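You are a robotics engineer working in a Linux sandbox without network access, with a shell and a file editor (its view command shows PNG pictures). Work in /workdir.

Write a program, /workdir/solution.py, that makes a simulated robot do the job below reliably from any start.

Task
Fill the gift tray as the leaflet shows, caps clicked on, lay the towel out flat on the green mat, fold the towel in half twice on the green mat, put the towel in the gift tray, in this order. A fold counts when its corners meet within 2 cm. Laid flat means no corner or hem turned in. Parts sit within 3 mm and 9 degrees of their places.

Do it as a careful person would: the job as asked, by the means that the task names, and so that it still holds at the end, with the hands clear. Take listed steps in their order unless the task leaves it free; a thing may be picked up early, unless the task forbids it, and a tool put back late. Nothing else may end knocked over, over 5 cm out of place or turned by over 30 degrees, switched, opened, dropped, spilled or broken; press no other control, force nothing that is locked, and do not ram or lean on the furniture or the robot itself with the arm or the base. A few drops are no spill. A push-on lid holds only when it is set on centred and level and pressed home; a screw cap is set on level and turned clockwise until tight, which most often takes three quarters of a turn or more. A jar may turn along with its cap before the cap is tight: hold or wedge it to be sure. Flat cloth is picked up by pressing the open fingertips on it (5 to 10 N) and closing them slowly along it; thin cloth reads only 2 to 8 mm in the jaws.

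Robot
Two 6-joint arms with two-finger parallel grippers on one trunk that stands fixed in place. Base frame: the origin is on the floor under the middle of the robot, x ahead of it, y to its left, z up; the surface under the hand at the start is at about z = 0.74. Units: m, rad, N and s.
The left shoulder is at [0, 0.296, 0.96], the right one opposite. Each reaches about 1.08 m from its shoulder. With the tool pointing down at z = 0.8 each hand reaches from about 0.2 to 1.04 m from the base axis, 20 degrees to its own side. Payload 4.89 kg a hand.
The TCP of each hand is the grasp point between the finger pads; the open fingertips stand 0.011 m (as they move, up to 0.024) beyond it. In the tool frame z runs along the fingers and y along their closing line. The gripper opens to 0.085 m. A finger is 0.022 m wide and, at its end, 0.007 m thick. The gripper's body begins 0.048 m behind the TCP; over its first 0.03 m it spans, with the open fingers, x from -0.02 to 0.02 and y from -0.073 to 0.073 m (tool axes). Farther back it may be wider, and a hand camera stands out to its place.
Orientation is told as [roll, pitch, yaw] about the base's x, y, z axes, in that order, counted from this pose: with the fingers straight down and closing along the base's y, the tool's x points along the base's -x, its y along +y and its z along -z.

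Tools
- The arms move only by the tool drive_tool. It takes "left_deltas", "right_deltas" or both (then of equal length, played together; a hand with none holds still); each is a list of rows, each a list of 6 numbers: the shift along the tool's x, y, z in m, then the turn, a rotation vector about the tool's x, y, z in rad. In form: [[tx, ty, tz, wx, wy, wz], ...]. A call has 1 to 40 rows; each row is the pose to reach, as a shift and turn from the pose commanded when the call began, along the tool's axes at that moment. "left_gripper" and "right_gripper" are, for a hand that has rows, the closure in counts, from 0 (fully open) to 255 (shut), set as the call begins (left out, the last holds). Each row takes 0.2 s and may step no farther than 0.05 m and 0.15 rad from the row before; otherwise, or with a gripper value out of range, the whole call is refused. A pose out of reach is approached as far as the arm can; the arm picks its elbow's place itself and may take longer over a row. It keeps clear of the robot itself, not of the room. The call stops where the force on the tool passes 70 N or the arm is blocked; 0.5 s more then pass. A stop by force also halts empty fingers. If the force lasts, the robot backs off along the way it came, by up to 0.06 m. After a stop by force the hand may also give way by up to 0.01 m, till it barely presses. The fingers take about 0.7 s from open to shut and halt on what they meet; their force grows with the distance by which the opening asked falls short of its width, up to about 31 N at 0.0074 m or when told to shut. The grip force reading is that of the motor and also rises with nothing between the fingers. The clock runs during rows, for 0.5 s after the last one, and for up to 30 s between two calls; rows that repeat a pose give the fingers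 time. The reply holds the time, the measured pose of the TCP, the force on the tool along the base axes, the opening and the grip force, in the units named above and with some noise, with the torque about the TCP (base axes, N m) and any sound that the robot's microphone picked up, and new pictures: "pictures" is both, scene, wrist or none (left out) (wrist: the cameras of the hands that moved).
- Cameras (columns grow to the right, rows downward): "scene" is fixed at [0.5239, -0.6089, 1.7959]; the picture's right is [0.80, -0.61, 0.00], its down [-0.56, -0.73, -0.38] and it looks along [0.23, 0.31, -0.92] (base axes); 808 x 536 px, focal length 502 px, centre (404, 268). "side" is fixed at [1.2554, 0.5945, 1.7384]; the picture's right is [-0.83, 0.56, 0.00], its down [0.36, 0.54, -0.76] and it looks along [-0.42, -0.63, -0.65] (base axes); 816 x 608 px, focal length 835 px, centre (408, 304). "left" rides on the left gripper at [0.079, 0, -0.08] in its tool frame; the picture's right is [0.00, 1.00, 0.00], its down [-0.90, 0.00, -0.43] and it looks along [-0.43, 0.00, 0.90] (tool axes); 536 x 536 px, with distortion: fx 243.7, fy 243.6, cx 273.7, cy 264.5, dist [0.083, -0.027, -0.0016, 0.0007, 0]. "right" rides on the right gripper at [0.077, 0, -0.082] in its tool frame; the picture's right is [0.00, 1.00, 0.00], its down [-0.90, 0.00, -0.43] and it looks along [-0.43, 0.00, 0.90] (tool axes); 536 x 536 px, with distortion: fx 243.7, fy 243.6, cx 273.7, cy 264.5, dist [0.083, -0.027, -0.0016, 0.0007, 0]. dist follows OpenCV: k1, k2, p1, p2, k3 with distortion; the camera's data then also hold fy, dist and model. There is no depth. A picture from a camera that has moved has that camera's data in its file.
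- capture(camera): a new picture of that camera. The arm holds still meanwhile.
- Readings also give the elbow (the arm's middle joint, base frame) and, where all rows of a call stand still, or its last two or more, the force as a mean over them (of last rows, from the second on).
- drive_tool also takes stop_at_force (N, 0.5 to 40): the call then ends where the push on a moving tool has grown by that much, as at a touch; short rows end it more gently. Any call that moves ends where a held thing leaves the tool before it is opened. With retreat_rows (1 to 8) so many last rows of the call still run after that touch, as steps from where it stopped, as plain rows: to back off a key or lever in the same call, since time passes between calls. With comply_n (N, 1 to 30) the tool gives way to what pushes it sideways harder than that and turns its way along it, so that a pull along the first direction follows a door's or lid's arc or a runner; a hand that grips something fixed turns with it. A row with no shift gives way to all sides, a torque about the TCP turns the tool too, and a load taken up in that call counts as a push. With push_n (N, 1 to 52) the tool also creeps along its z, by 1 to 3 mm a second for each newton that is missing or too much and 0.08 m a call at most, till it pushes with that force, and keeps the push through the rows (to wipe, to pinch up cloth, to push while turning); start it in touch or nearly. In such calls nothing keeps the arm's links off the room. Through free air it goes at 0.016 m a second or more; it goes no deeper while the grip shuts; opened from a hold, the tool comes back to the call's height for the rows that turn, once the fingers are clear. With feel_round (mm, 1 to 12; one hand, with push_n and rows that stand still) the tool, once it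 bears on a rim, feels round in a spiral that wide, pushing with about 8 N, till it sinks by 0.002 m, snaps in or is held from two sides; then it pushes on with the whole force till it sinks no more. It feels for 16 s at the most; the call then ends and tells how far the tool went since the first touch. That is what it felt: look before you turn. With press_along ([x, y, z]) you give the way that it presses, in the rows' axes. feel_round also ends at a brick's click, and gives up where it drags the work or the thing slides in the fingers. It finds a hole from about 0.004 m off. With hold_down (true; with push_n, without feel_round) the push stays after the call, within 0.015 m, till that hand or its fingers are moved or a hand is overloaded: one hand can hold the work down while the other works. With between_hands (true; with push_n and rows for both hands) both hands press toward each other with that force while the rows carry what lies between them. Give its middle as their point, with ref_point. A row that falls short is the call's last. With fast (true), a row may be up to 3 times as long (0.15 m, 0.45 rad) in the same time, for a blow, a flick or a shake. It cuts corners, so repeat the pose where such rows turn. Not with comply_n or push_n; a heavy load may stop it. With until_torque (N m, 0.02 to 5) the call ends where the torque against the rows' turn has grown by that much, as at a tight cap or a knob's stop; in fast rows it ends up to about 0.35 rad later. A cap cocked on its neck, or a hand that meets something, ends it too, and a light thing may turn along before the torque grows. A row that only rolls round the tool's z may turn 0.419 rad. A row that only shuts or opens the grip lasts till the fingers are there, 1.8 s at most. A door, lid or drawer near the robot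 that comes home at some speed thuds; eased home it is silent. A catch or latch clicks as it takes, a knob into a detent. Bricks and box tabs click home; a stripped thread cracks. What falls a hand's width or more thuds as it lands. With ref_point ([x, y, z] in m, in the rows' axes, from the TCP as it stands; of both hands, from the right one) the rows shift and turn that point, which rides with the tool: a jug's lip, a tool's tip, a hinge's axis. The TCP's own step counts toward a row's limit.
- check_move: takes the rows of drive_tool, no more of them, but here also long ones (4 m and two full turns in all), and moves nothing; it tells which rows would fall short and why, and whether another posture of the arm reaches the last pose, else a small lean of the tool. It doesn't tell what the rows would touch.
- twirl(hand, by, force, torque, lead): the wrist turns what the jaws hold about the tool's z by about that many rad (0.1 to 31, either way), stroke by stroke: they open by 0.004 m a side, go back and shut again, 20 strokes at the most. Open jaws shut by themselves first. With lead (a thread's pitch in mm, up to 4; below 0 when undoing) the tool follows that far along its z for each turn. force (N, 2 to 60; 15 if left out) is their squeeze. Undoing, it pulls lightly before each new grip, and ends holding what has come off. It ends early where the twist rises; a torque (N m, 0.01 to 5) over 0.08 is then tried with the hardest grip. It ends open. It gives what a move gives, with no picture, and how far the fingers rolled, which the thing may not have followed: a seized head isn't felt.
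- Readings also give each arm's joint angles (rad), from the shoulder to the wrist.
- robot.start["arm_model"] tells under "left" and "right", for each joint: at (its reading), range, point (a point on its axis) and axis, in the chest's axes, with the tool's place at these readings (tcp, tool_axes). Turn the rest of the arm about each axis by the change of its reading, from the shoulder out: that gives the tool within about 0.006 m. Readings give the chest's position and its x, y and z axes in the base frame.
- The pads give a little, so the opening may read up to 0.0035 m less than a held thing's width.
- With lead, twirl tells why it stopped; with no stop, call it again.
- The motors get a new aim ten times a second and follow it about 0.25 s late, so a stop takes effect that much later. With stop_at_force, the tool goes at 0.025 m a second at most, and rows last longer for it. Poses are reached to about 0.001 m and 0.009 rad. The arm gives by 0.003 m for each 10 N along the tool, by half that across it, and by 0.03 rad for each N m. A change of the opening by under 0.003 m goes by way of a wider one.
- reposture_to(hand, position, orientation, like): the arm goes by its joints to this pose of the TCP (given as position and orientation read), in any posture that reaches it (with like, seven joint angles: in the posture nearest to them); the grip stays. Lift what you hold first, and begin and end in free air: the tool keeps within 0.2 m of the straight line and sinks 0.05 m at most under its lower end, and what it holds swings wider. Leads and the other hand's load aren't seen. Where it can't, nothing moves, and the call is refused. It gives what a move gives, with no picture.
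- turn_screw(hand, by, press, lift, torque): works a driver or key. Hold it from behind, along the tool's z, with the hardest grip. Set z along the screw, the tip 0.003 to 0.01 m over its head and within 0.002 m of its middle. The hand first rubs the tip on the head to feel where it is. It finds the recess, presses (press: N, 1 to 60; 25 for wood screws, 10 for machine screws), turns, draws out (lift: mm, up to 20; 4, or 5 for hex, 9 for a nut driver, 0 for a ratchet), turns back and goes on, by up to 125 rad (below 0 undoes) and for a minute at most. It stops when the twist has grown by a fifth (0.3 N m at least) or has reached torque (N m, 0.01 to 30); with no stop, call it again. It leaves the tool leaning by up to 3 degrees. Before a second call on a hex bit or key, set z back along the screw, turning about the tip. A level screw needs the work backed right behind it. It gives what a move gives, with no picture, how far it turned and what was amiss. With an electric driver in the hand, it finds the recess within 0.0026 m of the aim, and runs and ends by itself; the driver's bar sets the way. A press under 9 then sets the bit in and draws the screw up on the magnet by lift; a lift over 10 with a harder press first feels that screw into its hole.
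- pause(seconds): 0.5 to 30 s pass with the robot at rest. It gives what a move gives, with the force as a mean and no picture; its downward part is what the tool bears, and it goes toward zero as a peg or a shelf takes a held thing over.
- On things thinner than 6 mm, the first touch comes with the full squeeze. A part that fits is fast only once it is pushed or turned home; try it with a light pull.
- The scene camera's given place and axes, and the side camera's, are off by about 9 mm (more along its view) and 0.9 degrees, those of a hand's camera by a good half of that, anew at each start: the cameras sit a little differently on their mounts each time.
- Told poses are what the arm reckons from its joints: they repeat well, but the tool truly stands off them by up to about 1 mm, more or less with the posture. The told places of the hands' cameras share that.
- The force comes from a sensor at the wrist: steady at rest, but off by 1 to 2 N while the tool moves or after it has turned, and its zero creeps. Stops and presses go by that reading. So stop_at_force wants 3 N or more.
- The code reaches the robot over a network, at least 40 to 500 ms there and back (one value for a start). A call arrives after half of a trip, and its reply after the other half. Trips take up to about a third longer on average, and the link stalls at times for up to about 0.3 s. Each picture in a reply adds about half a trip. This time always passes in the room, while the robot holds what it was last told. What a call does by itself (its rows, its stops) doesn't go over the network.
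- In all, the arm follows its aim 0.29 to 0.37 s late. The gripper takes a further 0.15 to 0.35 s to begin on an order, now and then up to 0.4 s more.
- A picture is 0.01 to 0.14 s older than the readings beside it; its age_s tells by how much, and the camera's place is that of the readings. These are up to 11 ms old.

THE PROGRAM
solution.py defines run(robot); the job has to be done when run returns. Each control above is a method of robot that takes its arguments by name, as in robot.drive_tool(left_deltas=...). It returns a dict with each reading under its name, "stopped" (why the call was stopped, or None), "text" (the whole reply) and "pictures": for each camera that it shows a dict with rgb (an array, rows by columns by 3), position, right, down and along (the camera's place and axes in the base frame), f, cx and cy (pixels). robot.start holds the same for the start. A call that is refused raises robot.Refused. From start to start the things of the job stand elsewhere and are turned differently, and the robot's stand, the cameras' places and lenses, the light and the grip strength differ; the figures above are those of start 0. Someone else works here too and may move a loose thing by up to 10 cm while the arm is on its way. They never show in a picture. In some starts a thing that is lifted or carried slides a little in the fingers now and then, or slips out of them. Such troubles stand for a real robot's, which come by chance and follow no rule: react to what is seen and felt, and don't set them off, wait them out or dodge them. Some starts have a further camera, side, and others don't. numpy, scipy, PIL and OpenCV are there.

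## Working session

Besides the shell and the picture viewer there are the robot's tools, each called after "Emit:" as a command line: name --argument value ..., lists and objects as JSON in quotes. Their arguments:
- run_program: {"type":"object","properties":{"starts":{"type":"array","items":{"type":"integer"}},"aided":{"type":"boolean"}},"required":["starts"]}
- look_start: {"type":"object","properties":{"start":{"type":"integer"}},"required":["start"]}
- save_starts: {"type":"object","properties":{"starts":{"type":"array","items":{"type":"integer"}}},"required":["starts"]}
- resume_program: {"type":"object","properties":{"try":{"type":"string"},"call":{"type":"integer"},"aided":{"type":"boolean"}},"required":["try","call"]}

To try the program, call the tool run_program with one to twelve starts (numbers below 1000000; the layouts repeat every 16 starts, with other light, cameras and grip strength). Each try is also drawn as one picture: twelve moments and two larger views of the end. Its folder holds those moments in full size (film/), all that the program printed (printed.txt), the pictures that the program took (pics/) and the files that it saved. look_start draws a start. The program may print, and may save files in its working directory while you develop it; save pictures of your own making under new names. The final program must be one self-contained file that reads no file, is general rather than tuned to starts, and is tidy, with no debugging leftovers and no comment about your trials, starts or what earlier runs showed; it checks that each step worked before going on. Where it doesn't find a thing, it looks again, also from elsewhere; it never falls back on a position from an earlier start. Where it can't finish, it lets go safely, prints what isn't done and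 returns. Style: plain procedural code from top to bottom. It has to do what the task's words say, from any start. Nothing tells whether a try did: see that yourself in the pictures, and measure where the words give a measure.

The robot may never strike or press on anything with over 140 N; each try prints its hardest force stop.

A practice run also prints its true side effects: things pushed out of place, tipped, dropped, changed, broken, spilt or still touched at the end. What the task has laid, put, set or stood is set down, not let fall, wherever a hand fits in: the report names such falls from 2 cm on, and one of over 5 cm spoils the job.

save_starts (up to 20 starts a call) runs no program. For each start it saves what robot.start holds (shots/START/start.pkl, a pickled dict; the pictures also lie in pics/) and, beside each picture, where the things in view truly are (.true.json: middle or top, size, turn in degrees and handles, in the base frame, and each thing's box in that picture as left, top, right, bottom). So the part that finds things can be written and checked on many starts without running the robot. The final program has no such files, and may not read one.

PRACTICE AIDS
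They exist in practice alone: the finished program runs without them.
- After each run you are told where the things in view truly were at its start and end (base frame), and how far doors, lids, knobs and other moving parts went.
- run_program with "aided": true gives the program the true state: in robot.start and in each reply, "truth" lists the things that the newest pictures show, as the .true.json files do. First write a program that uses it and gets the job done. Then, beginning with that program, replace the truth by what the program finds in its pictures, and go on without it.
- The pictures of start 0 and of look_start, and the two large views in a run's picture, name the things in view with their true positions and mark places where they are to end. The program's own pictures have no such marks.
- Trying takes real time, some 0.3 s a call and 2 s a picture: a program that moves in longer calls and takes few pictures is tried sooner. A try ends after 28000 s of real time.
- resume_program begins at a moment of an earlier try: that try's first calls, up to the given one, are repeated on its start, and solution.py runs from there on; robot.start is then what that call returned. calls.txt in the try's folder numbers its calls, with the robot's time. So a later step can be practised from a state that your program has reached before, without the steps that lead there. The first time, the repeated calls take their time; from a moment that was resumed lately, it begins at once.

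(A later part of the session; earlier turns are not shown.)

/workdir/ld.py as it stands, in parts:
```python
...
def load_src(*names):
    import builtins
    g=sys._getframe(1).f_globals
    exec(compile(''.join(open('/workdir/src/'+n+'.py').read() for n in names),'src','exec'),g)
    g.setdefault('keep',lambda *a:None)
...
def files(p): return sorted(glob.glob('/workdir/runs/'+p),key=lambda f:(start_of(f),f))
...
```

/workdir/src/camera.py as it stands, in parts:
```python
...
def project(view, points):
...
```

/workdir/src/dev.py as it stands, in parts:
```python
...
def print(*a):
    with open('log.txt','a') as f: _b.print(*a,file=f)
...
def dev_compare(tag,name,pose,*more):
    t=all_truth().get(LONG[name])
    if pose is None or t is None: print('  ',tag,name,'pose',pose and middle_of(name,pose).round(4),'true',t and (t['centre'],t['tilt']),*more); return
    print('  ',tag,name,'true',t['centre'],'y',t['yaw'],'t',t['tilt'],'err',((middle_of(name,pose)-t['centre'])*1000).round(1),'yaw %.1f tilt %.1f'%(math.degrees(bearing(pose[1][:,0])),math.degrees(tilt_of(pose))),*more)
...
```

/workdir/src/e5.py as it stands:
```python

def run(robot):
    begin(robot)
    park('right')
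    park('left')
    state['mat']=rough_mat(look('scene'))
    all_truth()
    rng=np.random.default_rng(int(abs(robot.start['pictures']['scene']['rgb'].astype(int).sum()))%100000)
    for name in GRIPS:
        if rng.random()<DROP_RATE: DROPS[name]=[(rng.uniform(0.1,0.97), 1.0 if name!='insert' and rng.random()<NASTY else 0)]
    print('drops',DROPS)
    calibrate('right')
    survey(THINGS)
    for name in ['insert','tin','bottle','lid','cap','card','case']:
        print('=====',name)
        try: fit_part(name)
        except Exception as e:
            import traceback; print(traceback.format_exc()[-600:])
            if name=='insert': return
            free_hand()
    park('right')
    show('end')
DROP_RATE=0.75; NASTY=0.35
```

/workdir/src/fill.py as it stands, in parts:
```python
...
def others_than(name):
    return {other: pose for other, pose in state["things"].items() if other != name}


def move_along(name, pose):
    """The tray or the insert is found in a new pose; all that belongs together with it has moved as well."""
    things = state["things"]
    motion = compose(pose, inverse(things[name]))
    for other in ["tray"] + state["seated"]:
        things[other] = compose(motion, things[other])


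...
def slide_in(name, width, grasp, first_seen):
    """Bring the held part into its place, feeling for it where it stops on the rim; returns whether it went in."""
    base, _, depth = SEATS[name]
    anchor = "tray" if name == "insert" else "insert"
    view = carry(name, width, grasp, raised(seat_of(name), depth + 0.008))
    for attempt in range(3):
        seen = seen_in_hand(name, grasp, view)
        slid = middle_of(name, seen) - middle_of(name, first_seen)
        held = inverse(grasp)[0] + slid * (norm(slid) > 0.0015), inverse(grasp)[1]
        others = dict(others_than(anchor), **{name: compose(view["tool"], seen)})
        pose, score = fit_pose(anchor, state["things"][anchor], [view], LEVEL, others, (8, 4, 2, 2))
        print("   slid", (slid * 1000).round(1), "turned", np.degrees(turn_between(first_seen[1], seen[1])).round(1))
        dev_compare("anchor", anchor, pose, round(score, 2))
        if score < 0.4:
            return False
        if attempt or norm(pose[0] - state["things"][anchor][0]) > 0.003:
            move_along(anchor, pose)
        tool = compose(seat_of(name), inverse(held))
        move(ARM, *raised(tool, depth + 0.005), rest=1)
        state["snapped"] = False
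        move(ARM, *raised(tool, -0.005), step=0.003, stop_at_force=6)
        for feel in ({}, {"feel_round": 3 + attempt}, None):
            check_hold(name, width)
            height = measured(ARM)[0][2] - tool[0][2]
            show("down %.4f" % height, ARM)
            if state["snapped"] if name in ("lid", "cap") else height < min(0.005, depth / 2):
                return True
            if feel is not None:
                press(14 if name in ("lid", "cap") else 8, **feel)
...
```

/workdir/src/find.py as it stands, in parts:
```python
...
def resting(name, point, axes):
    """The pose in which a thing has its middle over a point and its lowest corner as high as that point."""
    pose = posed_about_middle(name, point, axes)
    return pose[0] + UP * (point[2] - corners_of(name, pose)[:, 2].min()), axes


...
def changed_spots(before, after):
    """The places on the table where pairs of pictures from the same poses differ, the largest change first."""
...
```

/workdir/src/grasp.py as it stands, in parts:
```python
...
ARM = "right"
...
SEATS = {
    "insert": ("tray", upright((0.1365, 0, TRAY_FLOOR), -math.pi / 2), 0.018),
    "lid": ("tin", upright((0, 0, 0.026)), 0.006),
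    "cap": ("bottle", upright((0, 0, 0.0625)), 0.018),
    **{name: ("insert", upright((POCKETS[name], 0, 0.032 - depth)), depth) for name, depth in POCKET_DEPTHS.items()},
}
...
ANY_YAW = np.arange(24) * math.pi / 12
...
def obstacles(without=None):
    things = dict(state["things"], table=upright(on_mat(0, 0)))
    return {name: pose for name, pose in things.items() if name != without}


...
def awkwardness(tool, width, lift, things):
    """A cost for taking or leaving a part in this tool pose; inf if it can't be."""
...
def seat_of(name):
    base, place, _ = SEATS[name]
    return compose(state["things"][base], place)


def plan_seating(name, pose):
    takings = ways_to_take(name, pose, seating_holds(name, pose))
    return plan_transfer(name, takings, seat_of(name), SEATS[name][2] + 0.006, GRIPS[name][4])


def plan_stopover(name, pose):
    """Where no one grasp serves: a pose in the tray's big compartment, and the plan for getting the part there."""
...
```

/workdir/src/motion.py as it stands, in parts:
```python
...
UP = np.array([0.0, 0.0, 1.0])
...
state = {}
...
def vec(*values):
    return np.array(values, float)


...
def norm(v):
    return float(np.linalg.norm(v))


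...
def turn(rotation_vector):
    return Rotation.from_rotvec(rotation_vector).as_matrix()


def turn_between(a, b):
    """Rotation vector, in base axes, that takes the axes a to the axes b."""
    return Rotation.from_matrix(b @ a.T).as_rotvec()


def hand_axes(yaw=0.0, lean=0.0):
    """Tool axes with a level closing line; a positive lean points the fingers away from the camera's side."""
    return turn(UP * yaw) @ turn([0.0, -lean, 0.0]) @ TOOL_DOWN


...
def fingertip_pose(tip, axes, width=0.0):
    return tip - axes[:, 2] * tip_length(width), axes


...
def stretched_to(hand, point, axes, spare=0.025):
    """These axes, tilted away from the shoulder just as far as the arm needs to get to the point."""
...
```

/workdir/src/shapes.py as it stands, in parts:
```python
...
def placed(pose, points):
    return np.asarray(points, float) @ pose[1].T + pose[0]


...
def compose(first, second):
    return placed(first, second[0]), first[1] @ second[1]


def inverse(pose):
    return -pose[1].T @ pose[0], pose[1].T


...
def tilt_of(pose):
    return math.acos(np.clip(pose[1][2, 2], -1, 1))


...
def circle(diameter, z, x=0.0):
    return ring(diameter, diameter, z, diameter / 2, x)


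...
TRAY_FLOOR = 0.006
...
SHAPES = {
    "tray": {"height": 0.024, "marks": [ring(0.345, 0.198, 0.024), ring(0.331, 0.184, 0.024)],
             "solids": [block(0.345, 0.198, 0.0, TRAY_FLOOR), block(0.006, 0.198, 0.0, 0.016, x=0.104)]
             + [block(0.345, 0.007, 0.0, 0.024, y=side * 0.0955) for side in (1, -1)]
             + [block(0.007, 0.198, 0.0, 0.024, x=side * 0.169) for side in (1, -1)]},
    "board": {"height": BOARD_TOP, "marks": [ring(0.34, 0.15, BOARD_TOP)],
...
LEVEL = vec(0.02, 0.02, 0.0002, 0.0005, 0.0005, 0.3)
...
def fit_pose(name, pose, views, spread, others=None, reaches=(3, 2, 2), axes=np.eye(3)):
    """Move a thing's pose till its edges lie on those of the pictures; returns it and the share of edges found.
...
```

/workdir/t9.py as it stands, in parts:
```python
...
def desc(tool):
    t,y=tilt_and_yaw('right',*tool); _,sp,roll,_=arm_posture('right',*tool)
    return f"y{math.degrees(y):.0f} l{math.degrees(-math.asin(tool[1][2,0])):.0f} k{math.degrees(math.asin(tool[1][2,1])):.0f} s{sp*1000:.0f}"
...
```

```bash
cd /workdir; grep -v 'search\|calib' runs/049_start3/log.txt | cut -c1-220 | head -40; tail -8 runs/049_start3/log.txt
```

```text
drops {'bottle': [(0.39186157563236157, 0)], 'lid': [(0.25350194983305274, 1.0)], 'cap': [(0.22284915104415365, 0)], 'card': [(0.7481885421025165, 0)], 'case': [(0.7370346610773241, 1.0)]}
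===== insert
   seat tray true [0.785, -0.445, 0.752] y -90.0 t 0 err [ 1.   1.3 -0.9] yaw -0.1 tilt 0.0 0.83
   locate insert true [0.807, -0.712, 0.767] y -178.0 t 0 err [ 0.3  0.8 -0.9] yaw -178.3 tilt 0.0 0.73
   plan 0.5 0.055 take [ 0.  0. -1.] leave [-0. -0. -1.]
   hover insert true [0.807, -0.712, 0.767] y -178.0 t 0 err [ 0.3  0.8 -0.9] yaw -178.3 tilt 0.0 0.67
[at insert] t=93.9 real=137 stop= | r [0.8064, -0.7117, 0.79] o=0.0711 F=[0.1, 0.0, 0.6]  
[shut] t=96.5 real=140 stop= | r [0.8063, -0.7116, 0.7902] o=0.0547 F=[-0.1, 0.4, 0.6]  
   expected insert true [0.807, -0.712, 0.767] y -178.0 t 0 err [-0.7  0.4 -0.7] yaw -178.3 tilt 0.1
   in hand insert true [0.807, -0.712, 0.767] y -178.0 t 0 err [-0.2  1.  -1.4] yaw -178.3 tilt 0.2 0.64
[carried] t=105.2 real=152 stop= | r [0.9223, -0.4439, 0.8112] o=0.0547 F=[-1.5, 0.4, 0.4]  
   expected insert true [0.922, -0.443, 0.788] y -90.0 t 0 err [ 0.3 -0.9 -0.7] yaw -89.9 tilt 0.2
   in hand insert true [0.922, -0.443, 0.788] y -90.0 t 0 err [ 0.5 -0.6 -1.2] yaw -89.9 tilt 0.4 0.64
   slid [ 0.3 -0.9 -0.3] turned [-0.3  0.  -0.1]
   anchor tray true [0.785, -0.445, 0.752] y -90.0 t 0 err [ 1.   1.3 -0.9] yaw -0.1 tilt 0.0 0.0
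[carried] t=112.8 real=163 stop= | r [0.8069, -0.711, 0.802] o=0.0547 F=[0.1, 0.2, -1.0]  
[set down] t=115.1 real=166 stop=stopped in row 7 (right hand): the force on the tool changed by as much as was asked; the  | r [0.8067, -0.7109, 0.7902] o=0.0547 F=[-0.7, 0.2, 2.6]  
   seat tray true [0.785, -0.445, 0.752] y -90.0 t 0 err [ 0.8  1.  -0.8] yaw -0.0 tilt 0.0 0.84
   in place? insert true [0.807, -0.711, 0.767] y -178.0 t 0 err [112.7 267.7  -6.4] yaw -90.0 tilt 1.3 0.26 0.28 [-2.7  0.7 -0.5]
   locate insert true [0.807, -0.711, 0.767] y -178.0 t 0 err [ 0.5  0.2 -0.8] yaw -178.1 tilt 0.0 0.75
   plan 0.5 0.055 take [ 0.  0. -1.] leave [-0. -0. -1.]
   hover insert true [0.807, -0.711, 0.767] y -178.0 t 0 err [ 0.5  0.2 -0.8] yaw -178.1 tilt 0.0 0.67
[at insert] t=147.1 real=196 stop= | r [0.808, -0.7109, 0.7896] o=0.0711 F=[0.0, 0.2, 0.6]  
[shut] t=149.6 real=200 stop= | r [0.808, -0.7109, 0.7897] o=0.0551 F=[-0.1, 0.2, 0.4]  
   expected insert true [0.807, -0.711, 0.767] y -178.0 t 0 err [ 1.   0.1 -1.2] yaw -178.3 tilt 0.1
   in hand insert true [0.807, -0.711, 0.767] y -178.0 t 0 err [ 0.1  0.4 -1.3] yaw -178.2 tilt 0.0 0.63
[carried] t=158.2 real=213 stop= | r [0.9236, -0.4444, 0.8116] o=0.0551 F=[-1.0, 0.2, 0.0]  
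   expected insert true [0.924, -0.445, 0.789] y -90.0 t 0 err [-0.3  0.7 -1.3] yaw -90.1 tilt 0.3
   in hand insert true [0.924, -0.445, 0.789] y -90.0 t 0 err [ 0.1 -0.2 -1.3] yaw -89.9 tilt 0.3 0.68
   slid [ 0.1 -0.7 -0.1] turned [-0.5  0.1 -0.1]
   anchor tray true [0.785, -0.445, 0.752] y -90.0 t 0 err [ 0.8  1.  -0.8] yaw -0.0 tilt 0.0 0.0
[carried] t=165.8 real=227 stop= | r [0.808, -0.7115, 0.8018] o=0.0551 F=[0.0, 0.0, -0.6]  
[set down] t=168.2 real=231 stop=stopped in row 7 (right hand): the force on the tool changed by as much as was asked; the  | r [0.8078, -0.7116, 0.7898] o=0.0551 F=[0.2, 0.4, 0.8]  
   seat tray true [0.785, -0.445, 0.752] y -90.0 t 0 err [ 1.   0.9 -0.9] yaw -0.0 tilt 0.0 0.85
   in place? insert true [0.807, -0.711, 0.767] y -178.0 t 0 err [114.3 267.5   6.3] yaw -90.7 tilt 4.3 0.26 0.26 [-1.2  0.7 12.3]
   locate insert true [0.807, -0.711, 0.767] y -178.0 t 0 err [ 0.3  0.  -0.9] yaw -178.1 tilt 0.0 0.71
   plan 0.5 0.055 take [ 0. -0. -1.] leave [-0. -0. -1.]
   hover insert true [0.807, -0.711, 0.767] y -178.0 t 0 err [ 0.3  0.  -0.9] yaw -178.1 tilt 0.0 0.66
[at insert] t=200.6 real=269 stop= | r [0.8072, -0.7107, 0.7899] o=0.0711 F=[-0.2, 0.4, 0.3]  
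[shut] t=202.9 real=273 stop= | r [0.8072, -0.7105, 0.7902] o=0.0547 F=[-0.1, 0.6, 1.0]  
Traceback (most recent call last):
  File "solution.py", line 1534, in run
    try: fit_part(name)
         ~~~~~~~~^^^^^^
  File "solution.py", line 1449, in fit_part
    raise GiveUp("the %s does not sit in its place" % name)
<run_path>.GiveUp: the insert does not sit in its place
```

```bash
cd /workdir && python - <<'E'
f=open('src/fill.py').read()
old=f[f.index('''        others = dict(others_than(anchor), **{name'''):f.index('''        tool = compose(seat_of(name), inverse(held))''')]
new='''        print("   slid", (slid * 1000).round(1), "turned", np.degrees(turn_between(first_seen[1], seen[1])).round(1))
        if name != "insert":
            others = dict(others_than("insert"), **{name: compose(view["tool"], seen)})
            pose, score = fit_pose("insert", state["things"]["insert"], [view], LEVEL, others, (8, 4, 2, 2))
            dev_compare("anchor", "insert", pose, round(score, 2))
            if score < 0.2:
                return False
            if attempt or norm(pose[0] - state["things"]["insert"][0]) > 0.003:
                move_along("insert", pose)
'''
f=f.replace(old,new).replace('''    base, _, depth = SEATS[name]
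    anchor = "tray" if name == "insert" else "insert"
''','''    depth = SEATS[name][2]
''')
open('src/fill.py','w').write(f)
E
./build.sh motion.py camera.py shapes.py find.py grasp.py fill.py dev.py e5.py
cat > t23.py <<'E'
# smoke test of the drop search on stored pictures
from t9 import *
load_src('fill')
f=files('020_start0/k*_locate_tin.pkl')[0]; vs,T,th=pk(f); state['mat']=pk(files('020_start0/k*_survey.pkl')[0])[1]; state['things']=th
sv=pk(files('020_start0/k*_survey.pkl')[0])[0][:2]
import copy
af=copy.deepcopy(sv)
for v in af:
    c=project(v,vec(0.8,-0.45,0.755)).astype(int); v['rgb']=v['rgb'].copy(); cv2.circle(v['rgb'],tuple(map(int,c)),10,(200,100,200),-1)
print(changed_spots(sv,af))
state['things']['insert']=seat_of('insert'); state['things']['tin']=seat_of('tin'); state['things']['lid']=seat_of('lid')
name='lid'
top = placed(state["things"][name], UP * SHAPES[name]["height"])
tools = [fingertip_pose(top, stretched_to(ARM, top + UP * 0.06, hand_axes(yaw), 0.005)) for yaw in ANY_YAW]
print([round(awkwardness(tool, 0.0, 0.02, obstacles(name)),1) for tool in tools])
spot=placed(th['tray'],(-0.02,0.02,TRAY_FLOOR))
for n,ax in [('card',turn([0,math.pi/2,0])),('card',turn(UP*2)@turn([0,math.pi/2,0])),('card',turn(UP*3.1)@turn([0,math.pi/2,0])),('card',turn(UP*-1.2)@turn([0,math.pi/2,0])),('bottle',turn(UP*1)@turn([0,math.pi/2,0])),('bottle',turn(UP*3)@turn([0,math.pi/2,0])),('cap',turn([0,math.pi,0])),('case',turn([0,math.pi,0])),('case',turn([0,math.pi/2,0]))]:
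    pose=resting(n,spot,ax); t0=time.time(); line=n
    for k in range(4):
        p=plan_seating(n,pose)
        if p: line+=f' SEAT {p[0]:.1f} {desc(compose(pose,p[2]))} > {desc(compose(seat_of(n),p[3]))}'; break
        try: stop,p=plan_stopover(n,pose)
        except Slipped: line+=' FAIL'; break
        line+=f' | stop {p[0]:.1f} {desc(compose(pose,p[2]))} > {desc(compose(stop,p[3]))} tilt{tilt_of(stop):.1f}'; pose=stop
    print(line,'%.0fs'%(time.time()-t0))
E
python t23.py
```

```text
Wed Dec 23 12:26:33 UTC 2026
[array([ 0.79940782, -0.45020914,  0.74      ])]
[np.float64(0.3), np.float64(0.3), np.float64(0.3), np.float64(0.3), np.float64(0.3), np.float64(0.3), np.float64(0.3), np.float64(0.3), np.float64(0.4), np.float64(0.4), np.float64(0.4), inf, inf, np.float64(0.4), np.float64(0.4), np.float64(0.4), np.float64(0.3), np.float64(0.3), np.float64(0.3), np.float64(0.3), np.float64(0.3), np.float64(0.3), np.float64(0.3), np.float64(0.3)]
card | stop 2.6 y-0 l-0 k0 s203 > y-45 l-0 k0 s230 tilt1.6 SEAT 4.3 y-45 l-40 k0 s77 > y90 l50 k0 s52 1s
card SEAT 4.3 y-65 l40 k0 s265 > y-90 l-50 k-0 s52 0s
card SEAT 4.3 y-2 l35 k0 s379 > y-90 l-55 k-0 s48 0s
card SEAT 4.3 y-69 l-40 k0 s128 > y90 l50 k0 s52 0s
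bottle SEAT 2.9 y57 l-38 k0 s100 > y45 l52 k0 s181 0s
bottle SEAT 2.9 y-8 l38 k0 s365 > y-105 l-52 k-0 s82 0s
cap | stop 3.8 y-60 l45 k0 s277 > y-45 l-45 k0 s75 tilt1.6 SEAT 3.0 y-45 l33 k0 s327 > y-73 l-57 k-0 s54 5s
case | stop 4.0 y-90 l45 k0 s186 > y45 l-45 k0 s73 tilt1.6 SEAT 3.2 y-135 l-44 k0 s366 > y-90 l46 k-0 s27 2s
case | stop 11.0 y-185 l30 k-15 s72 > y75 l-61 k-0 s120 tilt0.0 SEAT 0.7 y60 l-0 k0 s242 > y90 l-0 k0 s59 2s
```

Emit:
run_program --starts '[0,1,3,4,6,7,8,10,12,13]' --aided true

```text
start 0: the program ran to its end; ended at 2097 s after 526 calls; force stops 0; side effects: none; picture: runs/050_start0/film.png
truly, at the start (base frame, m): cork insert middle [0.847, -0.646, 0.767], turned 107.0 degrees; mist bottle middle [0.756, -0.546, 0.791], turned 159.0 degrees; balm tin middle [0.651, -0.702, 0.756], turned 46.0 degrees; gift case middle [1.01, -0.596, 0.749], turned -92.0 degrees; gift card middle [0.654, -0.639, 0.777], turned -176.0 degrees; mist cap middle [0.584, -0.561, 0.751], turned -78.0 degrees; balm lid middle [0.684, -0.562, 0.757], turned 59.0 degrees; towel middle [0.761, -0.026, 0.76], its own corners [[0.688, -0.082, 0.77], [0.635, -0.018, 0.743], [0.684, -0.01, 0.757], [0.85, -0.112, 0.75]], 28% lying open; green mat top [0.775, -0.04, 0.74], turned 90.0 degrees; gift tray top [0.753, -0.395, 0.746], turned -90.0 degrees; gift tray middle [0.785, -0.395, 0.752], turned -90.0 degrees; gift board middle [0.799, -0.595, 0.75], turned -176.0 degrees
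truly, at the end (base frame, m): cork insert middle [0.92, -0.391, 0.762], turned -90.0 degrees; mist bottle middle [0.774, -0.587, 0.764], turned -140.0 degrees; balm tin middle [0.92, -0.402, 0.787], turned -13.0 degrees; gift case middle [0.919, -0.352, 0.78], turned -90.0 degrees; gift card middle [0.822, -0.316, 0.759], turned -90.0 degrees; mist cap middle [0.584, -0.561, 0.751], turned -78.0 degrees; balm lid middle [0.698, -0.619, 0.757], turned 57.0 degrees; towel middle [0.761, -0.026, 0.76], its own corners [[0.688, -0.082, 0.77], [0.635, -0.018, 0.743], [0.684, -0.01, 0.757], [0.85, -0.112, 0.75]], 28% lying open; green mat top [0.775, -0.04, 0.74], turned 90.0 degrees; gift tray top [0.752, -0.393, 0.746], turned -90.0 degrees

start 1: the program ran to its end; ended at 1322 s after 353 calls; force stops 0; side effects: none; picture: runs/050_start1/film.png
truly, at the start (base frame, m): cork insert middle [0.854, -0.766, 0.764], turned 122.0 degrees; mist bottle middle [0.686, -0.744, 0.78], turned -60.0 degrees; balm tin middle [0.899, -0.581, 0.767], turned 97.0 degrees; gift case middle [0.995, -0.568, 0.749], turned -15.0 degrees; gift card middle [0.637, -0.685, 0.777], turned -180.0 degrees; mist cap middle [0.591, -0.591, 0.751], turned -101.0 degrees; balm lid middle [0.83, -0.616, 0.757], turned -142.0 degrees; towel middle [0.741, -0.078, 0.76], its own corners [[0.652, -0.103, 0.772], [0.629, -0.022, 0.743], [0.679, -0.021, 0.751], [0.788, -0.197, 0.755]], 28% lying open; green mat top [0.775, -0.09, 0.74], turned 90.0 degrees; gift tray top [0.753, -0.445, 0.746], turned -90.0 degrees
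truly, at the end (base frame, m): cork insert middle [0.923, -0.445, 0.762], turned -90.0 degrees; mist bottle middle [0.924, -0.508, 0.796], turned -116.0 degrees; balm tin middle [0.923, -0.458, 0.782], turned 127.0 degrees; gift case middle [0.922, -0.405, 0.78], turned -89.0 degrees; gift card middle [0.93, -0.369, 0.793], turned -89.0 degrees; mist cap middle [0.924, -0.508, 0.83], turned -115.0 degrees; balm lid middle [0.923, -0.458, 0.798], turned 172.0 degrees; towel middle [0.741, -0.078, 0.76], its own corners [[0.652, -0.103, 0.772], [0.629, -0.022, 0.743], [0.679, -0.021, 0.751], [0.788, -0.197, 0.755]], 28% lying open; green mat top [0.775, -0.09, 0.74], turned 90.0 degrees; gift tray top [0.753, -0.445, 0.746], turned -90.0 degrees

start 3: the program ran to its end; ended at 242 s after 61 calls; force stops 0; side effects: none; picture: runs/050_start3/film.png
truly, at the start (base frame, m): cork insert middle [0.807, -0.712, 0.767], turned -178.0 degrees; mist bottle middle [0.599, -0.689, 0.78], turned -178.0 degrees; balm tin middle [0.794, -0.605, 0.767], turned -1.0 degrees; gift case middle [0.953, -0.647, 0.76], turned 152.0 degrees; gift card middle [0.637, -0.685, 0.777], turned -180.0 degrees; mist cap middle [0.631, -0.764, 0.751], turned 67.0 degrees; balm lid middle [0.771, -0.827, 0.746], turned -163.0 degrees; towel middle [0.765, -0.078, 0.76], its own corners [[0.669, -0.087, 0.769], [0.657, -0.01, 0.743], [0.71, -0.02, 0.754], [0.807, -0.193, 0.744]], 28% lying open; gift tray top [0.753, -0.445, 0.746], turned -90.0 degrees
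truly, at the end (base frame, m): cork insert middle [0.807, -0.712, 0.767], turned -178.0 degrees; mist bottle middle [0.599, -0.689, 0.78], turned -178.0 degrees; balm tin middle [0.794, -0.605, 0.767], turned -1.0 degrees; gift case middle [0.953, -0.647, 0.76], turned 152.0 degrees; gift card middle [0.637, -0.685, 0.777], turned -180.0 degrees; mist cap middle [0.631, -0.764, 0.751], turned 67.0 degrees; balm lid middle [0.771, -0.827, 0.746], turned -163.0 degrees; towel middle [0.765, -0.078, 0.76], its own corners [[0.669, -0.087, 0.769], [0.657, -0.01, 0.743], [0.71, -0.02, 0.754], [0.807, -0.193, 0.744]], 28% lying open; gift tray top [0.753, -0.445, 0.746], turned -90.0 degrees; gift board middle [0.785, -0.65, 0.75], turned -180.0 degrees; yellow pyjama top middle [0.93, -0.966, 0.768], its own corners (two of the hem, then the upper outer ends) [[0.867, -0.947, 0.742], [0.896, -1.035, 0.742], [0.926, -1.062, 0.741], [0.886, -0.883, 0.741]], the middle of its top edge [1.029, -0.984, 0.742], 20% lying open; gift tray middle [0.785, -0.445, 0.752], turned -90.0 degrees; folded pyjama top middle [1.195, -0.898, 0.782], turned 81.0 degrees; folded pyjama top middle [1.188, -0.892, 0.761], turned 80.0 degrees; laundry board middle [1.191, -0.9, 0.745], turned -100.0 degrees

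start 4: the program ran to its end; ended at 1970 s after 540 calls; force stops 0; side effects: none; picture: runs/050_start4/film.png
truly, at the start (base frame, m): cork insert middle [0.773, -0.73, 0.756], turned -167.0 degrees; mist bottle middle [1.022, -0.528, 0.78], turned 139.0 degrees; balm tin middle [1.025, -0.635, 0.756], turned 166.0 degrees; gift case middle [0.95, -0.643, 0.76], turned 103.0 degrees; gift card middle [0.687, -0.635, 0.777], turned -180.0 degrees; mist cap middle [0.633, -0.587, 0.753], turned -98.0 degrees; balm lid middle [0.82, -0.616, 0.757], turned 121.0 degrees; towel middle [0.832, 0.036, 0.761], its own corners [[0.734, -0.079, 0.744], [0.711, 0.072, 0.743], [0.769, 0.104, 0.781], [0.9, -0.063, 0.743]], 29% lying open; green mat top [0.825, -0.04, 0.74], turned 90.0 degrees; gift tray top [0.803, -0.395, 0.746], turned -90.0 degrees
truly, at the end (base frame, m): cork insert middle [0.972, -0.394, 0.762], turned -89.0 degrees; mist bottle middle [0.972, -0.456, 0.796], turned 126.0 degrees; balm tin middle [0.882, -0.41, 0.762], turned 47.0 degrees; gift case middle [0.913, -0.364, 0.755], turned -49.0 degrees; gift card middle [0.793, -0.393, 0.747], turned -30.0 degrees; mist cap middle [0.972, -0.456, 0.83], turned -59.0 degrees; balm lid middle [0.856, -0.476, 0.763], turned 128.0 degrees; towel middle [0.832, 0.036, 0.761], its own corners [[0.734, -0.079, 0.744], [0.711, 0.072, 0.743], [0.769, 0.104, 0.781], [0.9, -0.063, 0.743]], 29% lying open; green mat top [0.825, -0.04, 0.74], turned 90.0 degrees; gift tray top [0.803, -0.394, 0.746], turned -90.0 degrees

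start 6: the program ran to its end; ended at 1308 s after 363 calls; force stops 0; side effects: none; picture: runs/050_start6/film.png
truly, at the start (base frame, m): cork insert middle [0.85, -0.686, 0.767], turned -180.0 degrees; mist bottle middle [0.716, -0.767, 0.78], turned -76.0 degrees; balm tin middle [0.895, -0.754, 0.756], turned 126.0 degrees; gift case middle [0.643, -0.621, 0.76], turned -21.0 degrees; gift card middle [0.637, -0.685, 0.777], turned -180.0 degrees; mist cap middle [0.992, -0.598, 0.751], turned 141.0 degrees; balm lid middle [0.686, -0.719, 0.757], turned 84.0 degrees; towel middle [0.752, -0.051, 0.761], its own corners [[0.66, -0.083, 0.77], [0.633, -0.006, 0.743], [0.69, 0.033, 0.766], [0.804, -0.162, 0.752]], 27% lying open; gift tray top [0.753, -0.445, 0.746], turned -90.0 degrees
truly, at the end (base frame, m): cork insert middle [0.924, -0.437, 0.762], turned -89.0 degrees; mist bottle middle [0.925, -0.5, 0.796], turned -145.0 degrees; balm tin middle [0.924, -0.45, 0.782], turned -168.0 degrees; gift case middle [0.922, -0.397, 0.78], turned -89.0 degrees; gift card middle [0.834, -0.374, 0.768], turned -92.0 degrees; mist cap middle [0.925, -0.5, 0.83], turned 54.0 degrees; balm lid middle [0.924, -0.45, 0.798], turned 55.0 degrees; towel middle [0.752, -0.051, 0.761], its own corners [[0.66, -0.083, 0.77], [0.633, -0.006, 0.743], [0.69, 0.033, 0.766], [0.804, -0.162, 0.752]], 27% lying open; green mat top [0.775, -0.09, 0.74], turned 90.0 degrees; gift tray top [0.755, -0.44, 0.746], turned -90.0 degrees

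start 7: the program ran to its end; ended at 784 s after 208 calls; force stops 0; side effects: none; picture: runs/050_start7/film.png
truly, at the start (base frame, m): cork insert middle [0.895, -0.677, 0.767], turned -1.0 degrees; mist bottle middle [0.594, -0.63, 0.78], turned -131.0 degrees; balm tin middle [0.59, -0.694, 0.756], turned -3.0 degrees; gift case middle [0.827, -0.753, 0.749], turned -89.0 degrees; gift card middle [0.637, -0.685, 0.777], turned -180.0 degrees; mist cap middle [0.924, -0.588, 0.762], turned -155.0 degrees; balm lid middle [0.754, -0.78, 0.746], turned 58.0 degrees; towel middle [0.804, -0.105, 0.76], its own corners [[0.706, -0.102, 0.77], [0.714, -0.018, 0.743], [0.761, -0.036, 0.752], [0.811, -0.228, 0.75]], 27% lying open; green mat top [0.775, -0.09, 0.74], turned 90.0 degrees; gift tray top [0.753, -0.445, 0.746], turned -90.0 degrees
truly, at the end (base frame, m): cork insert middle [0.747, -0.439, 0.762], turned 0.0 degrees; mist bottle middle [0.594, -0.63, 0.78], turned -132.0 degrees; balm tin middle [0.59, -0.694, 0.756], turned -3.0 degrees; gift case middle [0.827, -0.753, 0.749], turned -89.0 degrees; gift card middle [0.637, -0.685, 0.777], turned -180.0 degrees; mist cap middle [0.924, -0.588, 0.762], turned -155.0 degrees; balm lid middle [0.754, -0.78, 0.746], turned 58.0 degrees; towel middle [0.804, -0.105, 0.76], its own corners [[0.706, -0.102, 0.77], [0.714, -0.018, 0.743], [0.761, -0.036, 0.752], [0.811, -0.228, 0.75]], 27% lying open; green mat top [0.775, -0.09, 0.74], turned 90.0 degrees; gift tray top [0.765, -0.438, 0.746], turned -92.0 degrees; gift tray middle [0.797, -0.439, 0.752], turned -92.0 degrees; gift board middle [0.785, -0.65, 0.75], turned -180.0 degrees; gift leaflet middle [1.079, -0.369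, 0.873], turned -88.0 degrees

start 8: the program ran to its end; ended at 2098 s after 572 calls; force stops 0; side effects: none; picture: runs/050_start8/film.png
truly, at the start (base frame, m): cork insert middle [0.884, -0.691, 0.767], turned 16.0 degrees; mist bottle middle [0.676, -0.675, 0.791], turned -57.0 degrees; balm tin middle [0.75, -0.76, 0.756], turned 64.0 degrees; gift case middle [1.002, -0.601, 0.749], turned 20.0 degrees; gift card middle [0.637, -0.685, 0.777], turned 180.0 degrees; mist cap middle [0.657, -0.581, 0.762], turned 98.0 degrees; balm lid middle [0.735, -0.655, 0.757], turned 29.0 degrees; towel middle [0.779, -0.147, 0.76], its own corners [[0.7, -0.186, 0.771], [0.658, -0.116, 0.743], [0.708, -0.107, 0.753], [0.841, -0.254, 0.752]], 26% lying open; green mat top [0.775, -0.09, 0.74], turned 90.0 degrees; gift tray top [0.753, -0.445, 0.746], turned -90.0 degrees
truly, at the end (base frame, m): cork insert middle [0.951, -0.443, 0.762], turned -87.0 degrees; mist bottle middle [0.72, -0.44, 0.759], turned 91.0 degrees; balm tin middle [0.951, -0.454, 0.782], turned 149.0 degrees; gift case middle [1.002, -0.601, 0.749], turned 20.0 degrees; gift card middle [0.634, -0.685, 0.777], turned -180.0 degrees; mist cap middle [0.667, -0.484, 0.757], turned -69.0 degrees; balm lid middle [0.829, -0.377, 0.752], turned 34.0 degrees; towel middle [0.779, -0.147, 0.76], its own corners [[0.7, -0.186, 0.771], [0.658, -0.116, 0.743], [0.708, -0.107, 0.753], [0.841, -0.254, 0.752]], 26% lying open; green mat top [0.775, -0.09, 0.74], turned 90.0 degrees; gift tray top [0.781, -0.452, 0.746], turned -87.0 degrees

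start 10: the program ran to its end; ended at 2190 s after 603 calls; force stops 0; side effects: none; picture: runs/050_start10/film.png
truly, at the start (base frame, m): cork insert middle [1.028, -0.635, 0.764], turned 72.0 degrees; mist bottle middle [0.796, -0.668, 0.791], turned 2.0 degrees; balm tin middle [0.875, -0.735, 0.756], turned 180.0 degrees; gift case middle [0.913, -0.553, 0.76], turned 47.0 degrees; gift card middle [0.69, -0.642, 0.777], turned -177.0 degrees; mist cap middle [0.727, -0.725, 0.751], turned -121.0 degrees; balm lid middle [0.748, -0.575, 0.757], turned -92.0 degrees; towel middle [0.851, 0.026, 0.759], its own corners [[0.759, 0.039, 0.769], [0.76, 0.113, 0.743], [0.807, 0.098, 0.753], [0.85, -0.099, 0.75]], 27% lying open; green mat top [0.825, -0.04, 0.74], turned 90.0 degrees; gift tray top [0.803, -0.395, 0.746], turned -90.0 degrees
truly, at the end (base frame, m): cork insert middle [0.975, -0.391, 0.762], turned -90.0 degrees; mist bottle middle [0.975, -0.452, 0.796], turned 28.0 degrees; balm tin middle [0.975, -0.403, 0.782], turned -42.0 degrees; gift case middle [0.975, -0.35, 0.78], turned -91.0 degrees; gift card middle [0.771, -0.509, 0.751], turned 89.0 degrees; mist cap middle [0.975, -0.452, 0.83], turned -98.0 degrees; balm lid middle [0.975, -0.403, 0.798], turned 157.0 degrees; towel middle [0.851, 0.026, 0.759], its own corners [[0.759, 0.039, 0.769], [0.76, 0.113, 0.743], [0.807, 0.098, 0.753], [0.85, -0.099, 0.75]], 27% lying open; green mat top [0.825, -0.04, 0.74], turned 90.0 degrees; gift tray top [0.807, -0.388, 0.746], turned -90.0 degrees

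start 12: the program ran to its end; ended at 1853 s after 526 calls; force stops 0; side effects: none; picture: runs/050_start12/film.png
truly, at the start (base frame, m): cork insert middle [0.897, -0.692, 0.767], turned 168.0 degrees; mist bottle middle [0.953, -0.593, 0.791], turned -60.0 degrees; balm tin middle [0.841, -0.773, 0.756], turned -22.0 degrees; gift case middle [0.779, -0.779, 0.749], turned -108.0 degrees; gift card middle [0.637, -0.685, 0.777], turned -180.0 degrees; mist cap middle [0.583, -0.65, 0.751], turned 123.0 degrees; balm lid middle [0.736, -0.646, 0.757], turned 133.0 degrees; towel middle [0.731, -0.05, 0.76], its own corners [[0.658, -0.105, 0.77], [0.605, -0.041, 0.743], [0.653, -0.031, 0.754], [0.817, -0.142, 0.752]], 28% lying open; green mat top [0.775, -0.09, 0.74], turned 90.0 degrees; gift tray top [0.753, -0.445, 0.746], turned -90.0 degrees; gift board middle [0.785, -0.65, 0.75], turned -180.0 degrees; gift tray middle [0.785, -0.445, 0.752], turned -90.0 degrees
truly, at the end (base frame, m): cork insert middle [1.017, -0.438, 0.762], turned -82.0 degrees; mist bottle middle [0.73, -0.443, 0.772], turned 59.0 degrees; balm tin middle [0.947, -0.458, 0.762], turned 0.0 degrees; gift case middle [0.779, -0.779, 0.749], turned -108.0 degrees; gift card middle [0.638, -0.685, 0.777], turned -180.0 degrees; mist cap middle [0.583, -0.65, 0.751], turned 123.0 degrees; balm lid middle [0.842, -0.459, 0.752], turned 132.0 degrees; towel middle [0.731, -0.05, 0.76], its own corners [[0.658, -0.105, 0.77], [0.605, -0.041, 0.743], [0.653, -0.031, 0.754], [0.817, -0.142, 0.752]], 28% lying open; green mat top [0.775, -0.09, 0.74], turned 90.0 degrees; gift tray top [0.85, -0.459, 0.746], turned -83.0 degrees

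start 13: the program ran to its end; ended at 1964 s after 520 calls; force stops 0; side effects: none; picture: runs/050_start13/film.png
truly, at the start (base frame, m): cork insert middle [0.942, -0.686, 0.767], turned 3.0 degrees; mist bottle middle [0.752, -0.677, 0.791], turned -134.0 degrees; balm tin middle [0.804, -0.752, 0.756], turned 9.0 degrees; gift case middle [0.694, -0.602, 0.76], turned -19.0 degrees; gift card middle [0.62, -0.683, 0.777], turned 178.0 degrees; mist cap middle [0.648, -0.77, 0.751], turned -24.0 degrees; balm lid middle [0.781, -0.605, 0.757], turned 81.0 degrees; towel middle [0.787, -0.021, 0.761], its own corners [[0.695, -0.04, 0.772], [0.674, 0.039, 0.743], [0.737, 0.04, 0.749], [0.83, -0.132, 0.749]], 27% lying open; green mat top [0.775, -0.09, 0.74], turned 90.0 degrees; gift tray top [0.753, -0.445, 0.746], turned -90.0 degrees
truly, at the end (base frame, m): cork insert middle [0.913, -0.445, 0.762], turned -91.0 degrees; mist bottle middle [0.775, -0.707, 0.764], turned 174.0 degrees; balm tin middle [0.915, -0.456, 0.788], turned 109.0 degrees; gift case middle [0.733, -0.444, 0.763], turned 175.0 degrees; gift card middle [0.795, -0.429, 0.768], turned -108.0 degrees; mist cap middle [0.648, -0.77, 0.751], turned -24.0 degrees; balm lid middle [0.921, -0.449, 0.802], turned -146.0 degrees; towel middle [0.787, -0.021, 0.761], its own corners [[0.695, -0.04, 0.772], [0.674, 0.039, 0.743], [0.737, 0.04, 0.749], [0.83, -0.132, 0.749]], 27% lying open; green mat top [0.775, -0.09, 0.74], turned 90.0 degrees; gift tray top [0.746, -0.442, 0.746], turned -91.0 degrees
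```

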